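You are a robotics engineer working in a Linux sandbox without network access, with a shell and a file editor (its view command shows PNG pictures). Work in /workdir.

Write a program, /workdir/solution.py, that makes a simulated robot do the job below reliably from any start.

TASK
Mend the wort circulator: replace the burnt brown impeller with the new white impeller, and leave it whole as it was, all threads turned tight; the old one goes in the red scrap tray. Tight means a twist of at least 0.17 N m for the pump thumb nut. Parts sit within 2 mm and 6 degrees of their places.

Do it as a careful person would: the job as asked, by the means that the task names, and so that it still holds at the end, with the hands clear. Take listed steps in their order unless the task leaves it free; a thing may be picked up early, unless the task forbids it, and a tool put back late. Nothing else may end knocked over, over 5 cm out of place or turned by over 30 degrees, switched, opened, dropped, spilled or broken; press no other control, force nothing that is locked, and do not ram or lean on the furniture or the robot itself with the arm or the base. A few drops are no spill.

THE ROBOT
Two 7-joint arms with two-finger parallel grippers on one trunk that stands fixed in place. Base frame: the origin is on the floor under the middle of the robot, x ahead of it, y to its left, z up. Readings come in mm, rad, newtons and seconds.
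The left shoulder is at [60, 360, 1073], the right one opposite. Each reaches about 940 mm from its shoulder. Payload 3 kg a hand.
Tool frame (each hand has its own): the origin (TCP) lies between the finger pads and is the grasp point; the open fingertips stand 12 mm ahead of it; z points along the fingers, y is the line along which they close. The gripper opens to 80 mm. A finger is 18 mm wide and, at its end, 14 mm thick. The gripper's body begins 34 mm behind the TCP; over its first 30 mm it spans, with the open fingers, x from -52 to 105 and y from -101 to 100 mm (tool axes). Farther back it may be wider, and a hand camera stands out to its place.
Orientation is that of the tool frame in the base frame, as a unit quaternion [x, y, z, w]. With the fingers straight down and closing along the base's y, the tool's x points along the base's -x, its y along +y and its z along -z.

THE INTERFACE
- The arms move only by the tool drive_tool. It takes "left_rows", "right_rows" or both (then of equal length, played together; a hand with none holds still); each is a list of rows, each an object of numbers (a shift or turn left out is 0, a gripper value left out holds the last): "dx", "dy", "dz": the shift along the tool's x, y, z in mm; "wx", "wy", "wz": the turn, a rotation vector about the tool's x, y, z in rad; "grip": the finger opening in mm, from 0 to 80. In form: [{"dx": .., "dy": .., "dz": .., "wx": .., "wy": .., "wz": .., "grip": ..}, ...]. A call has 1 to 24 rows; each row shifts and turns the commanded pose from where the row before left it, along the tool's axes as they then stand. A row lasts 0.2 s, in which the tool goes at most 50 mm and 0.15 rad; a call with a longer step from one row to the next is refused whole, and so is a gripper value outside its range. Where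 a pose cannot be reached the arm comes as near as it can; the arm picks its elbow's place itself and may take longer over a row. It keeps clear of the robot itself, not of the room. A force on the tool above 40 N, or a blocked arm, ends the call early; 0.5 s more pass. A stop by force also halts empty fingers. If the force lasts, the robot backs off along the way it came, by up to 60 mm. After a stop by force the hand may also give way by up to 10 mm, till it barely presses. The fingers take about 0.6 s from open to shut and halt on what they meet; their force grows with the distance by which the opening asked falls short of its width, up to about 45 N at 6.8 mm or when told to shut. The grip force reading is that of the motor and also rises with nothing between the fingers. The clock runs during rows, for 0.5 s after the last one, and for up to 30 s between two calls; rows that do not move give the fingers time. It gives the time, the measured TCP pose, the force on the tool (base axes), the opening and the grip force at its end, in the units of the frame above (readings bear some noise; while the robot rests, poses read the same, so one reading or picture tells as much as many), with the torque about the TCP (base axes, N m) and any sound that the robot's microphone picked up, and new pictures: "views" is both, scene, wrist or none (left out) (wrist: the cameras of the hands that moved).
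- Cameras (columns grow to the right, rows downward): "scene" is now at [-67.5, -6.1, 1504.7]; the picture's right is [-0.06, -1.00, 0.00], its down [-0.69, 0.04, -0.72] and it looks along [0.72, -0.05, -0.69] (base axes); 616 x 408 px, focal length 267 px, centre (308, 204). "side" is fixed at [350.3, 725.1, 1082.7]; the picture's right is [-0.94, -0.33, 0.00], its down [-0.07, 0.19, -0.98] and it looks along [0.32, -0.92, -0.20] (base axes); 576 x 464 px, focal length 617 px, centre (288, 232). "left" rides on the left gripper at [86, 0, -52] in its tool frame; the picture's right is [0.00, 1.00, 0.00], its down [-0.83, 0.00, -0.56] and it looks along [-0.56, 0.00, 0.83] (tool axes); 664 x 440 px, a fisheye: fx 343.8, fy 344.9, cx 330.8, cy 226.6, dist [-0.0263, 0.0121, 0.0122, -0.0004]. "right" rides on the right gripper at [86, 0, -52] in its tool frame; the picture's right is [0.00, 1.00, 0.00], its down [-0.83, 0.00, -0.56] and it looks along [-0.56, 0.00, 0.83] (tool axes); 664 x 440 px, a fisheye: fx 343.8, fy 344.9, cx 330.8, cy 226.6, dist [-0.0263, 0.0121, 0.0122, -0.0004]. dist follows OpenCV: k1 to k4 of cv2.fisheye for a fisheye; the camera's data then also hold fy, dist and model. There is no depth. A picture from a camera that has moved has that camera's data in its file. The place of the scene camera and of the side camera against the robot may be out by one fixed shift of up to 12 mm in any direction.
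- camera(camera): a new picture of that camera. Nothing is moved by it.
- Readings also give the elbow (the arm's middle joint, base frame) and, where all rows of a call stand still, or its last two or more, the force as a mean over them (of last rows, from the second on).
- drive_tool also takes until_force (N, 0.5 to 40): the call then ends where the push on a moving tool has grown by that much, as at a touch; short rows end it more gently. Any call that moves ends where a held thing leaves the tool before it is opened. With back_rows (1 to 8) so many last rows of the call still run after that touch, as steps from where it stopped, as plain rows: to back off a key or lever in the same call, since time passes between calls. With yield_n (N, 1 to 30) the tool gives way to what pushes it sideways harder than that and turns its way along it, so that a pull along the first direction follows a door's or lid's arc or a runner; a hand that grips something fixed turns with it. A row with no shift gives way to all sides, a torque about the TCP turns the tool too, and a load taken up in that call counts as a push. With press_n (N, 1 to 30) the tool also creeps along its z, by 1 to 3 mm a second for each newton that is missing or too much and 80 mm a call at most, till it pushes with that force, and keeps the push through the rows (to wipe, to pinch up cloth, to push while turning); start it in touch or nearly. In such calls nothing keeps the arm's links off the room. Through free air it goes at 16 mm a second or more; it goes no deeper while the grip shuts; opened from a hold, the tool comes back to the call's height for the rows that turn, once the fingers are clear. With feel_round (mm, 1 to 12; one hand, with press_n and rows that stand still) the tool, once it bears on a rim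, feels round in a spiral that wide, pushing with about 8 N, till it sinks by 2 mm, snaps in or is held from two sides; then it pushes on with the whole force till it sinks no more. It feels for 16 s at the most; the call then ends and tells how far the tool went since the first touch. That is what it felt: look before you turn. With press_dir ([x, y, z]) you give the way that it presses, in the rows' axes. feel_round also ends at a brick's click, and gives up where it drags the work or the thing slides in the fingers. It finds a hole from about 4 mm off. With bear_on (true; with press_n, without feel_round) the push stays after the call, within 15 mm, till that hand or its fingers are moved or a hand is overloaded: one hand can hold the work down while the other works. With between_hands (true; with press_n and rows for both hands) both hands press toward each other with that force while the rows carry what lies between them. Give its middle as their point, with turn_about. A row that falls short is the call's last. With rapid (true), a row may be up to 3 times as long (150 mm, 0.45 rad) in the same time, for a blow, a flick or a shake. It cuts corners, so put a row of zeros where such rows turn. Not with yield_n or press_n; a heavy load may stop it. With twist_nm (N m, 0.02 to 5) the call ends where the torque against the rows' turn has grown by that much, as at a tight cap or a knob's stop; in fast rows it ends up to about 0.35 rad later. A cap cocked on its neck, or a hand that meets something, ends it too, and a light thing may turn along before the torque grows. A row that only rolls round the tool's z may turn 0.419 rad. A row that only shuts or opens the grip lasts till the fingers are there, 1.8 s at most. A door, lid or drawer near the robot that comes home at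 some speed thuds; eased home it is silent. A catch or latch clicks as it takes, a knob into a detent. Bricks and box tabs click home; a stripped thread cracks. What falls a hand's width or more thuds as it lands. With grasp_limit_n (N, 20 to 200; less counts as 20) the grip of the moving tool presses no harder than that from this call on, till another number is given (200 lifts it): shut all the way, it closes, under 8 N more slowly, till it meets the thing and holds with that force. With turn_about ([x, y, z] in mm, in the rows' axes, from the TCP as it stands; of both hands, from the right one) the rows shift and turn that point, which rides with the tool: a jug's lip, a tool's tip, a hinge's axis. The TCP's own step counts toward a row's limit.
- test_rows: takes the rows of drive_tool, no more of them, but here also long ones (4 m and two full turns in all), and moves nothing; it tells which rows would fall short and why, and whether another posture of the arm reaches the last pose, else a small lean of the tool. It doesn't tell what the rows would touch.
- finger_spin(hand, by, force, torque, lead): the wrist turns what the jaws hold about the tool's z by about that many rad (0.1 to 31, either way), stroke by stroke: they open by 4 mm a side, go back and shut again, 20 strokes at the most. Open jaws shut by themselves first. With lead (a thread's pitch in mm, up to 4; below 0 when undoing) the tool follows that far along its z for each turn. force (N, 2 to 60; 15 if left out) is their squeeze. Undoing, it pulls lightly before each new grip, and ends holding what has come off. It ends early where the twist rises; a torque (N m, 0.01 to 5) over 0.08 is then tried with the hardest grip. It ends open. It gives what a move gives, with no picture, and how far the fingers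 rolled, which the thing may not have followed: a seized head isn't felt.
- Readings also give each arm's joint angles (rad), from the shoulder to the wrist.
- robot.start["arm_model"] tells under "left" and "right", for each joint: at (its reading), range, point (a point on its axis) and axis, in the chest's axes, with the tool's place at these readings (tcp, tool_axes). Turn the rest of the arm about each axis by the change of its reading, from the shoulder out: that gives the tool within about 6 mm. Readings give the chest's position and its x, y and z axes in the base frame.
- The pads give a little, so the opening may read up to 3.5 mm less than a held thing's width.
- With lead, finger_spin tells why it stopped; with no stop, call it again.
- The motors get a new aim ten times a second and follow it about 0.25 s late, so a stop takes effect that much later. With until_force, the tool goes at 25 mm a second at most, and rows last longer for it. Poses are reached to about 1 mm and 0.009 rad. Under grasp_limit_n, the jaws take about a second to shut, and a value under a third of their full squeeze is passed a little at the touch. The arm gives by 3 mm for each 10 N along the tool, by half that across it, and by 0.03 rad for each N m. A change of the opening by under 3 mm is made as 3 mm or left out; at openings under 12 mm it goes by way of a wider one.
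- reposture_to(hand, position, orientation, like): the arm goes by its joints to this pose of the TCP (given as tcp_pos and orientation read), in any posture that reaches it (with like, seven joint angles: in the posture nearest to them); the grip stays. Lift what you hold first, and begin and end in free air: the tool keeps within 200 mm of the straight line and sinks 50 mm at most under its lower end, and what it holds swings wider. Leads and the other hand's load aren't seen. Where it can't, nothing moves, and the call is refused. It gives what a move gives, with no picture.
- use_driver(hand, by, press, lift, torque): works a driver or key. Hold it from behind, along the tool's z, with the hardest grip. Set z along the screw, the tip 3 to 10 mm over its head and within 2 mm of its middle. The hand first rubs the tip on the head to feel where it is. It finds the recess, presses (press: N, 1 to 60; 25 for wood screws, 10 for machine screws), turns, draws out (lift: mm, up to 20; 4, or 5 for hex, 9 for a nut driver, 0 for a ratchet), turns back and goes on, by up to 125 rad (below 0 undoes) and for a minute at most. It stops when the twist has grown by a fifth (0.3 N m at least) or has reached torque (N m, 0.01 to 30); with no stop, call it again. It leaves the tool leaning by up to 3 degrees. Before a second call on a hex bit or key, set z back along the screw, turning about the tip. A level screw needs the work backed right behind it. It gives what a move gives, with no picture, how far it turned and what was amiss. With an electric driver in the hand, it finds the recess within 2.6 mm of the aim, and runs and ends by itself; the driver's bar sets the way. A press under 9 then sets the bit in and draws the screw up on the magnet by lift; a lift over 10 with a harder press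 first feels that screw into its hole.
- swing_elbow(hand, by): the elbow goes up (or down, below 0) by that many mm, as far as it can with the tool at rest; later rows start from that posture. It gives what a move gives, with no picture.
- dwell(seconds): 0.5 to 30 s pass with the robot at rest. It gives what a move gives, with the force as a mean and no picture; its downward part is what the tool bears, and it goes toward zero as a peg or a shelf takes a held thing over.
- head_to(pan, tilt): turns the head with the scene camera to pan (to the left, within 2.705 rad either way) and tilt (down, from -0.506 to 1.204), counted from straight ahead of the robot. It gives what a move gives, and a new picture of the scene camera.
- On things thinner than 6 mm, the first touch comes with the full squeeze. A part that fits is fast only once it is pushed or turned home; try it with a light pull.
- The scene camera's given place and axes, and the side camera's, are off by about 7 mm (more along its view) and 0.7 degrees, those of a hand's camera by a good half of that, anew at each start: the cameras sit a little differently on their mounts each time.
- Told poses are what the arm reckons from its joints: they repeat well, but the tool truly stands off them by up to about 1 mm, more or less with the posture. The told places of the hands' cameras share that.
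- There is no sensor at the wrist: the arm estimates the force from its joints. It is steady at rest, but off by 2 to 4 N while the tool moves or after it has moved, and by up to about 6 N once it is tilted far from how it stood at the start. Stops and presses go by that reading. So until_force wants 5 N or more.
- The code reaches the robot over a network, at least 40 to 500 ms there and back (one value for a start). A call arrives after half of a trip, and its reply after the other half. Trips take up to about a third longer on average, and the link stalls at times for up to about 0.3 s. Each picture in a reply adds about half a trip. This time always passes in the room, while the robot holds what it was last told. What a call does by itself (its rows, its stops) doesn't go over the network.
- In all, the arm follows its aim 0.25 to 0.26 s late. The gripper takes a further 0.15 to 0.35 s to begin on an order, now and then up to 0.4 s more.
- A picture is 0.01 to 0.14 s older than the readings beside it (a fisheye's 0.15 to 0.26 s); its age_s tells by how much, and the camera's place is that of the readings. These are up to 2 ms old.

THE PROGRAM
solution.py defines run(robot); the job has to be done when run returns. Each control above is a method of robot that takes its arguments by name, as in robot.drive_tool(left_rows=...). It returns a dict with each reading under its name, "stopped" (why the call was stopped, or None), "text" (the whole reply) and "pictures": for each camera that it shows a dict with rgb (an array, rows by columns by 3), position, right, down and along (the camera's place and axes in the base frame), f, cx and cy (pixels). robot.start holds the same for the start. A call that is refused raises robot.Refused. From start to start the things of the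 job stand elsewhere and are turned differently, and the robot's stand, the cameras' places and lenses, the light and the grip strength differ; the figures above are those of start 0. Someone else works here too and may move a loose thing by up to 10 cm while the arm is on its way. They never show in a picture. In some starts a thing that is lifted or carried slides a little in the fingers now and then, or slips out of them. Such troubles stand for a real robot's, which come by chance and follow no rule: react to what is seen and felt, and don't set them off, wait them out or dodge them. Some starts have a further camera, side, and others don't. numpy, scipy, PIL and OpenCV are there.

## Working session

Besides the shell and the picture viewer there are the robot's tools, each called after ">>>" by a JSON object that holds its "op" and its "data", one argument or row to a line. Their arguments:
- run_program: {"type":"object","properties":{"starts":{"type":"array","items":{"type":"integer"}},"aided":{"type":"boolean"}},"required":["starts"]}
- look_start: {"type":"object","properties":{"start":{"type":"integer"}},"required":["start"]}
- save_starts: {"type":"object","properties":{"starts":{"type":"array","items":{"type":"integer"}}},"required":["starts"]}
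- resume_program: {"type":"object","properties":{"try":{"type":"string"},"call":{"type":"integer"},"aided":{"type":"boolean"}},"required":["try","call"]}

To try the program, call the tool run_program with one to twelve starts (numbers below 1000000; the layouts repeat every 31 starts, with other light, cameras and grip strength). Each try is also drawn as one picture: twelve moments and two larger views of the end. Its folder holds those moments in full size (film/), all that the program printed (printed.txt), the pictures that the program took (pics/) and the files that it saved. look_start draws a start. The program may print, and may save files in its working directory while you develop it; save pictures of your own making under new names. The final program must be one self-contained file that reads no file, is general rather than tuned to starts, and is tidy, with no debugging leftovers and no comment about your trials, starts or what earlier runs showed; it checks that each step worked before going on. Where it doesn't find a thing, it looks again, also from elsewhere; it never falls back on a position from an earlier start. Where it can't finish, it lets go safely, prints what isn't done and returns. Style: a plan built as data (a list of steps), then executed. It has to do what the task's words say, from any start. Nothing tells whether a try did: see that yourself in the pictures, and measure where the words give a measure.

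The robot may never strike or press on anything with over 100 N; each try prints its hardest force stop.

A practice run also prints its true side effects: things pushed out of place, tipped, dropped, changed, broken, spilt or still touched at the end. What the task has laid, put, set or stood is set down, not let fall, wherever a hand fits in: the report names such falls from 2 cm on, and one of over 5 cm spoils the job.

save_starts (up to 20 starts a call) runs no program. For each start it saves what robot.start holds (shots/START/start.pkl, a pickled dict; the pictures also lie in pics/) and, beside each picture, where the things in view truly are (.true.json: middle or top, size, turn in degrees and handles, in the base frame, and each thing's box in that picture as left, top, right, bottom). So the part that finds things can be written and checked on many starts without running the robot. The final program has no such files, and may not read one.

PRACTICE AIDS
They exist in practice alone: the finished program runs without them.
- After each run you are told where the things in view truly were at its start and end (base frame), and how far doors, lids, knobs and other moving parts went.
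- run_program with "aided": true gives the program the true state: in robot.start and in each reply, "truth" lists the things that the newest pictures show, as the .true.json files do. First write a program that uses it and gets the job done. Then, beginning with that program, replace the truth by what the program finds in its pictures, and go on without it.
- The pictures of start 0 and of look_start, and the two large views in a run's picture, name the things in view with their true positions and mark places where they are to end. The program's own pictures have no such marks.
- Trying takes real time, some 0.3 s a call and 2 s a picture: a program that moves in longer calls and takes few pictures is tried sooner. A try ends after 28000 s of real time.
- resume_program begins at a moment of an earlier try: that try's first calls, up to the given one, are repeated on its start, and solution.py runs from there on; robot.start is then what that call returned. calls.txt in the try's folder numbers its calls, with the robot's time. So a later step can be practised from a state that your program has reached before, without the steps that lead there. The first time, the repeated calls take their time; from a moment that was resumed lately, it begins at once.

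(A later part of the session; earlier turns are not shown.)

>>> {"op": "run_program", "data": {
  "starts": [175,176,177,178,179,180,181,182,183,184,185,186]
}}

```text
start 175: the program ran to its end; ended at 1147 s after 328 calls; force stops 0; side effects: none; picture: runs/045_start175/film.png
truly, at the start (base frame, mm): white impeller middle [713.0, -295.0, 773.0], turned -141.0 degrees; steel pump head middle [681.0, -100.0, 837.0], turned -90.0 degrees; pump thumb nut middle [695.0, -48.0, 825.0], turned -90.0 degrees; pump thumb nut middle [695.0, -152.0, 825.0], turned -90.0 degrees; red scrap tray top [633.0, 163.0, 749.0], turned -103.0 degrees; red scrap tray middle [633.0, 163.0, 760.0], turned -103.0 degrees; clamp carton middle [890.0, 200.0, 760.0], turned -96.0 degrees; washer carton middle [905.0, 115.0, 756.0], turned -82.0 degrees; grease tin middle [975.0, 210.0, 762.0], turned -90.0 degrees
truly, at the end (base frame, mm): white impeller middle [695.0, -100.0, 809.0], turned -126.0 degrees; steel pump head middle [682.0, -101.0, 837.0], turned -89.0 degrees; pump thumb nut middle [695.0, -48.0, 825.0], turned 50.0 degrees; pump thumb nut middle [695.0, -152.0, 825.0], turned 23.0 degrees; burnt brown impeller middle [629.0, 164.0, 777.0], turned -61.0 degrees; red scrap tray top [633.0, 163.0, 749.0], turned -103.0 degrees
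Done: the new impeller is in, the pump is whole and tight, and the old impeller is in the tray.

start 176: the program ran to its end; ended at 1205 s after 518 calls; force stops 0; side effects: none; picture: runs/045_start176/film.png
truly, at the start (base frame, mm): white impeller middle [717.0, -118.0, 773.0], turned -178.0 degrees; steel pump head middle [681.0, 0.0, 837.0], turned -90.0 degrees; pump thumb nut middle [695.0, 52.0, 825.0], turned -90.0 degrees; pump thumb nut middle [695.0, -52.0, 825.0], turned -90.0 degrees; red scrap tray top [725.0, 221.0, 749.0], turned -125.0 degrees; red scrap tray middle [725.0, 221.0, 760.0], turned -125.0 degrees
truly, at the end (base frame, mm): white impeller middle [695.0, -1.0, 809.0], turned -118.0 degrees; steel pump head middle [681.0, -1.0, 837.0], turned -90.0 degrees; pump thumb nut middle [695.0, 52.0, 825.0], turned 155.0 degrees; pump thumb nut middle [695.0, -52.0, 825.0], turned 61.0 degrees; burnt brown impeller middle [703.0, 215.0, 777.0], turned -75.0 degrees; red scrap tray top [725.0, 221.0, 749.0], turned -125.0 degrees
set the left nut aside: the left nut slipped out of the fingers
put the left nut on its stud: the left nut slipped out of the fingers
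put the left nut on its stud: the left nut slipped out of the fingers
Done: the new impeller is in, the pump is whole and tight, and the old impeller is in the tray.

start 177: the program ran to its end; ended at 1159 s after 377 calls; force stops 0; side effects: none; picture: runs/045_start177/film.png
truly, at the start (base frame, mm): white impeller middle [704.0, -277.0, 773.0], turned 15.0 degrees; steel pump head middle [681.0, -100.0, 837.0], turned -90.0 degrees; pump thumb nut middle [695.0, -48.0, 825.0], turned -90.0 degrees; pump thumb nut middle [695.0, -152.0, 825.0], turned -90.0 degrees; red scrap tray top [765.0, 137.0, 749.0], turned -95.0 degrees; red scrap tray middle [765.0, 137.0, 760.0], turned -95.0 degrees
truly, at the end (base frame, mm): white impeller middle [695.0, -100.0, 809.0], turned 32.0 degrees; steel pump head middle [681.0, -101.0, 837.0], turned -90.0 degrees; pump thumb nut middle [695.0, -48.0, 825.0], turned -70.0 degrees; pump thumb nut middle [695.0, -152.0, 825.0], turned 52.0 degrees; burnt brown impeller middle [735.0, 122.0, 777.0], turned -76.0 degrees; red scrap tray top [765.0, 137.0, 749.0], turned -95.0 degrees
Done: the new impeller is in, the pump is whole and tight, and the old impeller is in the tray.

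start 178: the program ran to its end; ended at 1104 s after 390 calls; force stops 0; side effects: none; picture: runs/045_start178/film.png
truly, at the start (base frame, mm): white impeller middle [666.0, -133.0, 773.0], turned -69.0 degrees; steel pump head middle [681.0, 0.0, 837.0], turned -90.0 degrees; pump thumb nut middle [695.0, 52.0, 825.0], turned -90.0 degrees; pump thumb nut middle [695.0, -52.0, 825.0], turned -90.0 degrees; red scrap tray top [733.0, 270.0, 749.0], turned -92.0 degrees; red scrap tray middle [733.0, 270.0, 760.0], turned -92.0 degrees; leaflet middle [913.0, -232.0, 878.0], turned -85.0 degrees
truly, at the end (base frame, mm): white impeller middle [695.0, 0.0, 809.0], turned -39.0 degrees; steel pump head middle [682.0, -1.0, 837.0], turned -90.0 degrees; pump thumb nut middle [695.0, 52.0, 825.0], turned 27.0 degrees; pump thumb nut middle [695.0, -52.0, 825.0], turned 10.0 degrees; burnt brown impeller middle [730.0, 271.0, 777.0], turned -15.0 degrees; red scrap tray top [733.0, 270.0, 749.0], turned -92.0 degrees
Done: the new impeller is in, the pump is whole and tight, and the old impeller is in the tray.

start 179: the program ran to its end; ended at 1098 s after 329 calls; force stops 0; side effects: none; picture: runs/045_start179/film.png
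truly, at the start (base frame, mm): white impeller middle [565.0, -328.0, 773.0], turned 92.0 degrees; steel pump head middle [681.0, -100.0, 837.0], turned -90.0 degrees; pump thumb nut middle [695.0, -48.0, 825.0], turned -90.0 degrees; pump thumb nut middle [695.0, -152.0, 825.0], turned -90.0 degrees; red scrap tray top [676.0, 60.0, 749.0], turned -76.0 degrees; red scrap tray middle [676.0, 60.0, 760.0], turned -76.0 degrees; clamp carton middle [890.0, 200.0, 760.0], turned -96.0 degrees; washer carton middle [905.0, 115.0, 756.0], turned -82.0 degrees; grease tin middle [975.0, 210.0, 762.0], turned -90.0 degrees
truly, at the end (base frame, mm): white impeller middle [695.0, -100.0, 809.0], turned 107.0 degrees; steel pump head middle [682.0, -100.0, 837.0], turned -90.0 degrees; pump thumb nut middle [695.0, -48.0, 825.0], turned 64.0 degrees; pump thumb nut middle [695.0, -152.0, 825.0], turned 44.0 degrees; burnt brown impeller middle [675.0, 61.0, 777.0], turned -61.0 degrees; red scrap tray top [676.0, 60.0, 749.0], turned -76.0 degrees
Done: the new impeller is in, the pump is whole and tight, and the old impeller is in the tray.

start 180: the program ran to its end; ended at 1168 s after 358 calls; force stops 0; side effects: none; picture: runs/045_start180/film.png
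truly, at the start (base frame, mm): white impeller middle [693.0, -177.0, 773.0], turned 22.0 degrees; steel pump head middle [731.0, 0.0, 837.0], turned -90.0 degrees; pump thumb nut middle [745.0, 52.0, 825.0], turned -90.0 degrees; pump thumb nut middle [745.0, -52.0, 825.0], turned -90.0 degrees; red scrap tray top [699.0, 143.0, 749.0], turned 26.0 degrees; red scrap tray middle [699.0, 143.0, 760.0], turned 26.0 degrees
truly, at the end (base frame, mm): white impeller middle [744.0, 0.0, 809.0], turned 37.0 degrees; steel pump head middle [732.0, 0.0, 837.0], turned -90.0 degrees; pump thumb nut middle [745.0, 52.0, 825.0], turned -6.0 degrees; pump thumb nut middle [745.0, -52.0, 825.0], turned 22.0 degrees; burnt brown impeller middle [688.0, 124.0, 777.0], turned -119.0 degrees; red scrap tray top [699.0, 143.0, 749.0], turned 26.0 degrees
put the head back: the head slipped out of the fingers
Done: the new impeller is in, the pump is whole and tight, and the old impeller is in the tray.

start 181: the program ran to its end; ended at 1105 s after 398 calls; force stops 0; side effects: none; picture: runs/045_start181/film.png
truly, at the start (base frame, mm): white impeller middle [741.0, 118.0, 773.0], turned 54.0 degrees; steel pump head middle [681.0, 0.0, 837.0], turned -90.0 degrees; pump thumb nut middle [695.0, 52.0, 825.0], turned -90.0 degrees; pump thumb nut middle [695.0, -52.0, 825.0], turned -90.0 degrees; red scrap tray top [743.0, 251.0, 749.0], turned -73.0 degrees; leaflet middle [904.0, -236.0, 878.0], turned -93.0 degrees; red scrap tray middle [743.0, 251.0, 760.0], turned -73.0 degrees; clamp carton middle [890.0, 300.0, 760.0], turned -96.0 degrees
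truly, at the end (base frame, mm): white impeller middle [695.0, 0.0, 809.0], turned 3.0 degrees; steel pump head middle [681.0, -1.0, 837.0], turned -90.0 degrees; pump thumb nut middle [695.0, 52.0, 825.0], turned -1.0 degrees; pump thumb nut middle [695.0, -52.0, 825.0], turned 47.0 degrees; burnt brown impeller middle [740.0, 252.0, 777.0], turned -76.0 degrees; red scrap tray top [743.0, 251.0, 749.0], turned -73.0 degrees
put the head back: the head slipped out of the fingers
Done: the new impeller is in, the pump is whole and tight, and the old impeller is in the tray.

start 182: the program ran to its end; ended at 1072 s after 328 calls; force stops 0; side effects: none; picture: runs/045_start182/film.png
truly, at the start (base frame, mm): white impeller middle [456.0, -348.0, 773.0], turned 149.0 degrees; steel pump head middle [552.0, -411.0, 837.0], turned -135.0 degrees; pump thumb nut middle [599.0, -384.0, 825.0], turned -135.0 degrees; pump thumb nut middle [525.0, -458.0, 825.0], turned -135.0 degrees; red scrap tray top [685.0, -232.0, 749.0], turned -115.0 degrees; leaflet middle [560.0, -711.0, 878.0], turned -132.0 degrees
truly, at the end (base frame, mm): white impeller middle [562.0, -420.0, 809.0], turned 135.0 degrees; steel pump head middle [552.0, -411.0, 837.0], turned -135.0 degrees; pump thumb nut middle [599.0, -384.0, 825.0], turned 5.0 degrees; pump thumb nut middle [525.0, -458.0, 825.0], turned 12.0 degrees; burnt brown impeller middle [684.0, -231.0, 777.0], turned -119.0 degrees; red scrap tray top [685.0, -232.0, 749.0], turned -115.0 degrees
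Done: the new impeller is in, the pump is whole and tight, and the old impeller is in the tray.

start 183: the program ran to its end; ended at 1045 s after 336 calls; force stops 0; side effects: none; picture: runs/045_start183/film.png
truly, at the start (base frame, mm): white impeller middle [756.0, -185.0, 773.0], turned -152.0 degrees; steel pump head middle [731.0, -50.0, 837.0], turned -90.0 degrees; pump thumb nut middle [745.0, 2.0, 825.0], turned -90.0 degrees; pump thumb nut middle [745.0, -102.0, 825.0], turned -90.0 degrees; red scrap tray top [746.0, 164.0, 749.0], turned -117.0 degrees; red scrap tray middle [746.0, 164.0, 760.0], turned -117.0 degrees
truly, at the end (base frame, mm): white impeller middle [745.0, -50.0, 809.0], turned 175.0 degrees; steel pump head middle [732.0, -50.0, 837.0], turned -90.0 degrees; pump thumb nut middle [745.0, 2.0, 825.0], turned 56.0 degrees; pump thumb nut middle [745.0, -102.0, 825.0], turned 56.0 degrees; burnt brown impeller middle [725.0, 153.0, 777.0], turned -75.0 degrees; red scrap tray top [746.0, 164.0, 749.0], turned -117.0 degrees
Done: the new impeller is in, the pump is whole and tight, and the old impeller is in the tray.

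start 184: the program ran to its end; ended at 1185 s after 480 calls; force stops 0; side effects: none; picture: runs/045_start184/film.png
truly, at the start (base frame, mm): white impeller middle [817.0, -274.0, 773.0], turned 48.0 degrees; steel pump head middle [781.0, -100.0, 837.0], turned -90.0 degrees; pump thumb nut middle [795.0, -48.0, 825.0], turned -90.0 degrees; pump thumb nut middle [795.0, -152.0, 825.0], turned -90.0 degrees; red scrap tray top [849.0, 153.0, 749.0], turned -105.0 degrees; red scrap tray middle [849.0, 153.0, 760.0], turned -105.0 degrees
truly, at the end (base frame, mm): white impeller middle [795.0, -101.0, 809.0], turned 63.0 degrees; steel pump head middle [781.0, -100.0, 837.0], turned -90.0 degrees; pump thumb nut middle [795.0, -48.0, 825.0], turned -3.0 degrees; pump thumb nut middle [795.0, -152.0, 825.0], turned 20.0 degrees; burnt brown impeller middle [848.0, 153.0, 777.0], turned -31.0 degrees; red scrap tray top [849.0, 153.0, 749.0], turned -105.0 degrees
Done: the new impeller is in, the pump is whole and tight, and the old impeller is in the tray.

start 185: the program ran to its end; ended at 1099 s after 327 calls; force stops 0; side effects: none; picture: runs/045_start185/film.png
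truly, at the start (base frame, mm): white impeller middle [641.0, -290.0, 773.0], turned -81.0 degrees; steel pump head middle [731.0, -50.0, 837.0], turned -90.0 degrees; pump thumb nut middle [745.0, 2.0, 825.0], turned -90.0 degrees; pump thumb nut middle [745.0, -102.0, 825.0], turned -90.0 degrees; red scrap tray top [745.0, 123.0, 749.0], turned -97.0 degrees; red scrap tray middle [745.0, 123.0, 760.0], turned -97.0 degrees; leaflet middle [926.0, -271.0, 878.0], turned -90.0 degrees
truly, at the end (base frame, mm): white impeller middle [745.0, -50.0, 809.0], turned -66.0 degrees; steel pump head middle [732.0, -50.0, 837.0], turned -90.0 degrees; pump thumb nut middle [745.0, 2.0, 825.0], turned 42.0 degrees; pump thumb nut middle [745.0, -102.0, 825.0], turned 51.0 degrees; burnt brown impeller middle [730.0, 125.0, 777.0], turned -75.0 degrees; red scrap tray top [745.0, 123.0, 749.0], turned -97.0 degrees
Done: the new impeller is in, the pump is whole and tight, and the old impeller is in the tray.

start 186: the program ran to its end; ended at 1100 s after 324 calls; force stops 0; side effects: none; picture: runs/045_start186/film.png
truly, at the start (base frame, mm): white impeller middle [676.0, -152.0, 773.0], turned 129.0 degrees; steel pump head middle [681.0, 0.0, 837.0], turned -90.0 degrees; pump thumb nut middle [695.0, 52.0, 825.0], turned -90.0 degrees; pump thumb nut middle [695.0, -52.0, 825.0], turned -90.0 degrees; red scrap tray top [658.0, 152.0, 749.0], turned -3.0 degrees; red scrap tray middle [658.0, 152.0, 760.0], turned -3.0 degrees; leaflet middle [893.0, -235.0, 878.0], turned -93.0 degrees
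truly, at the end (base frame, mm): white impeller middle [695.0, -1.0, 809.0], turned 132.0 degrees; steel pump head middle [681.0, 0.0, 837.0], turned -90.0 degrees; pump thumb nut middle [695.0, 52.0, 825.0], turned 54.0 degrees; pump thumb nut middle [695.0, -52.0, 825.0], turned 27.0 degrees; burnt brown impeller middle [656.0, 153.0, 777.0], turned -75.0 degrees; red scrap tray top [658.0, 152.0, 749.0], turned -3.0 degrees
Done: the new impeller is in, the pump is whole and tight, and the old impeller is in the tray.
```

```bash
cd /workdir && cmp solution.py dev/sol_043.py && echo same && wc -l solution.py && python3 -m py_compile solution.py && ls runs | tail -14 && grep -nE "truth|open\(|pickle|imwrite|\.save\(" solution.py | head
```

```text
same
1792 solution.py
043_start174
044_start164
045_start175
045_start176
045_start177
045_start178
045_start179
045_start180
045_start181
045_start182
045_start183
045_start184
045_start185
045_start186
```

View /workdir/runs/045_start176/film.png

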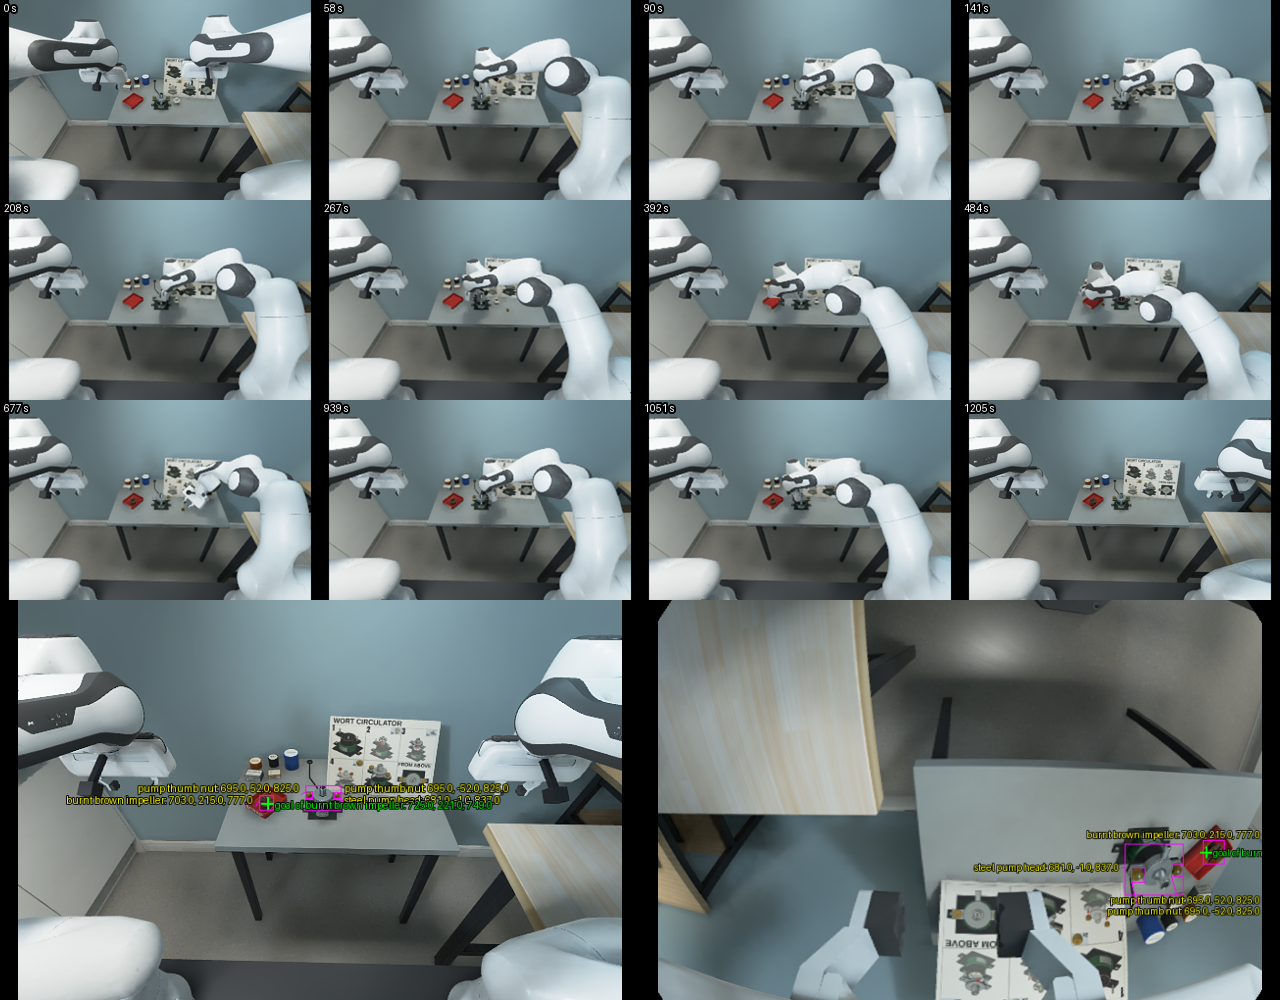

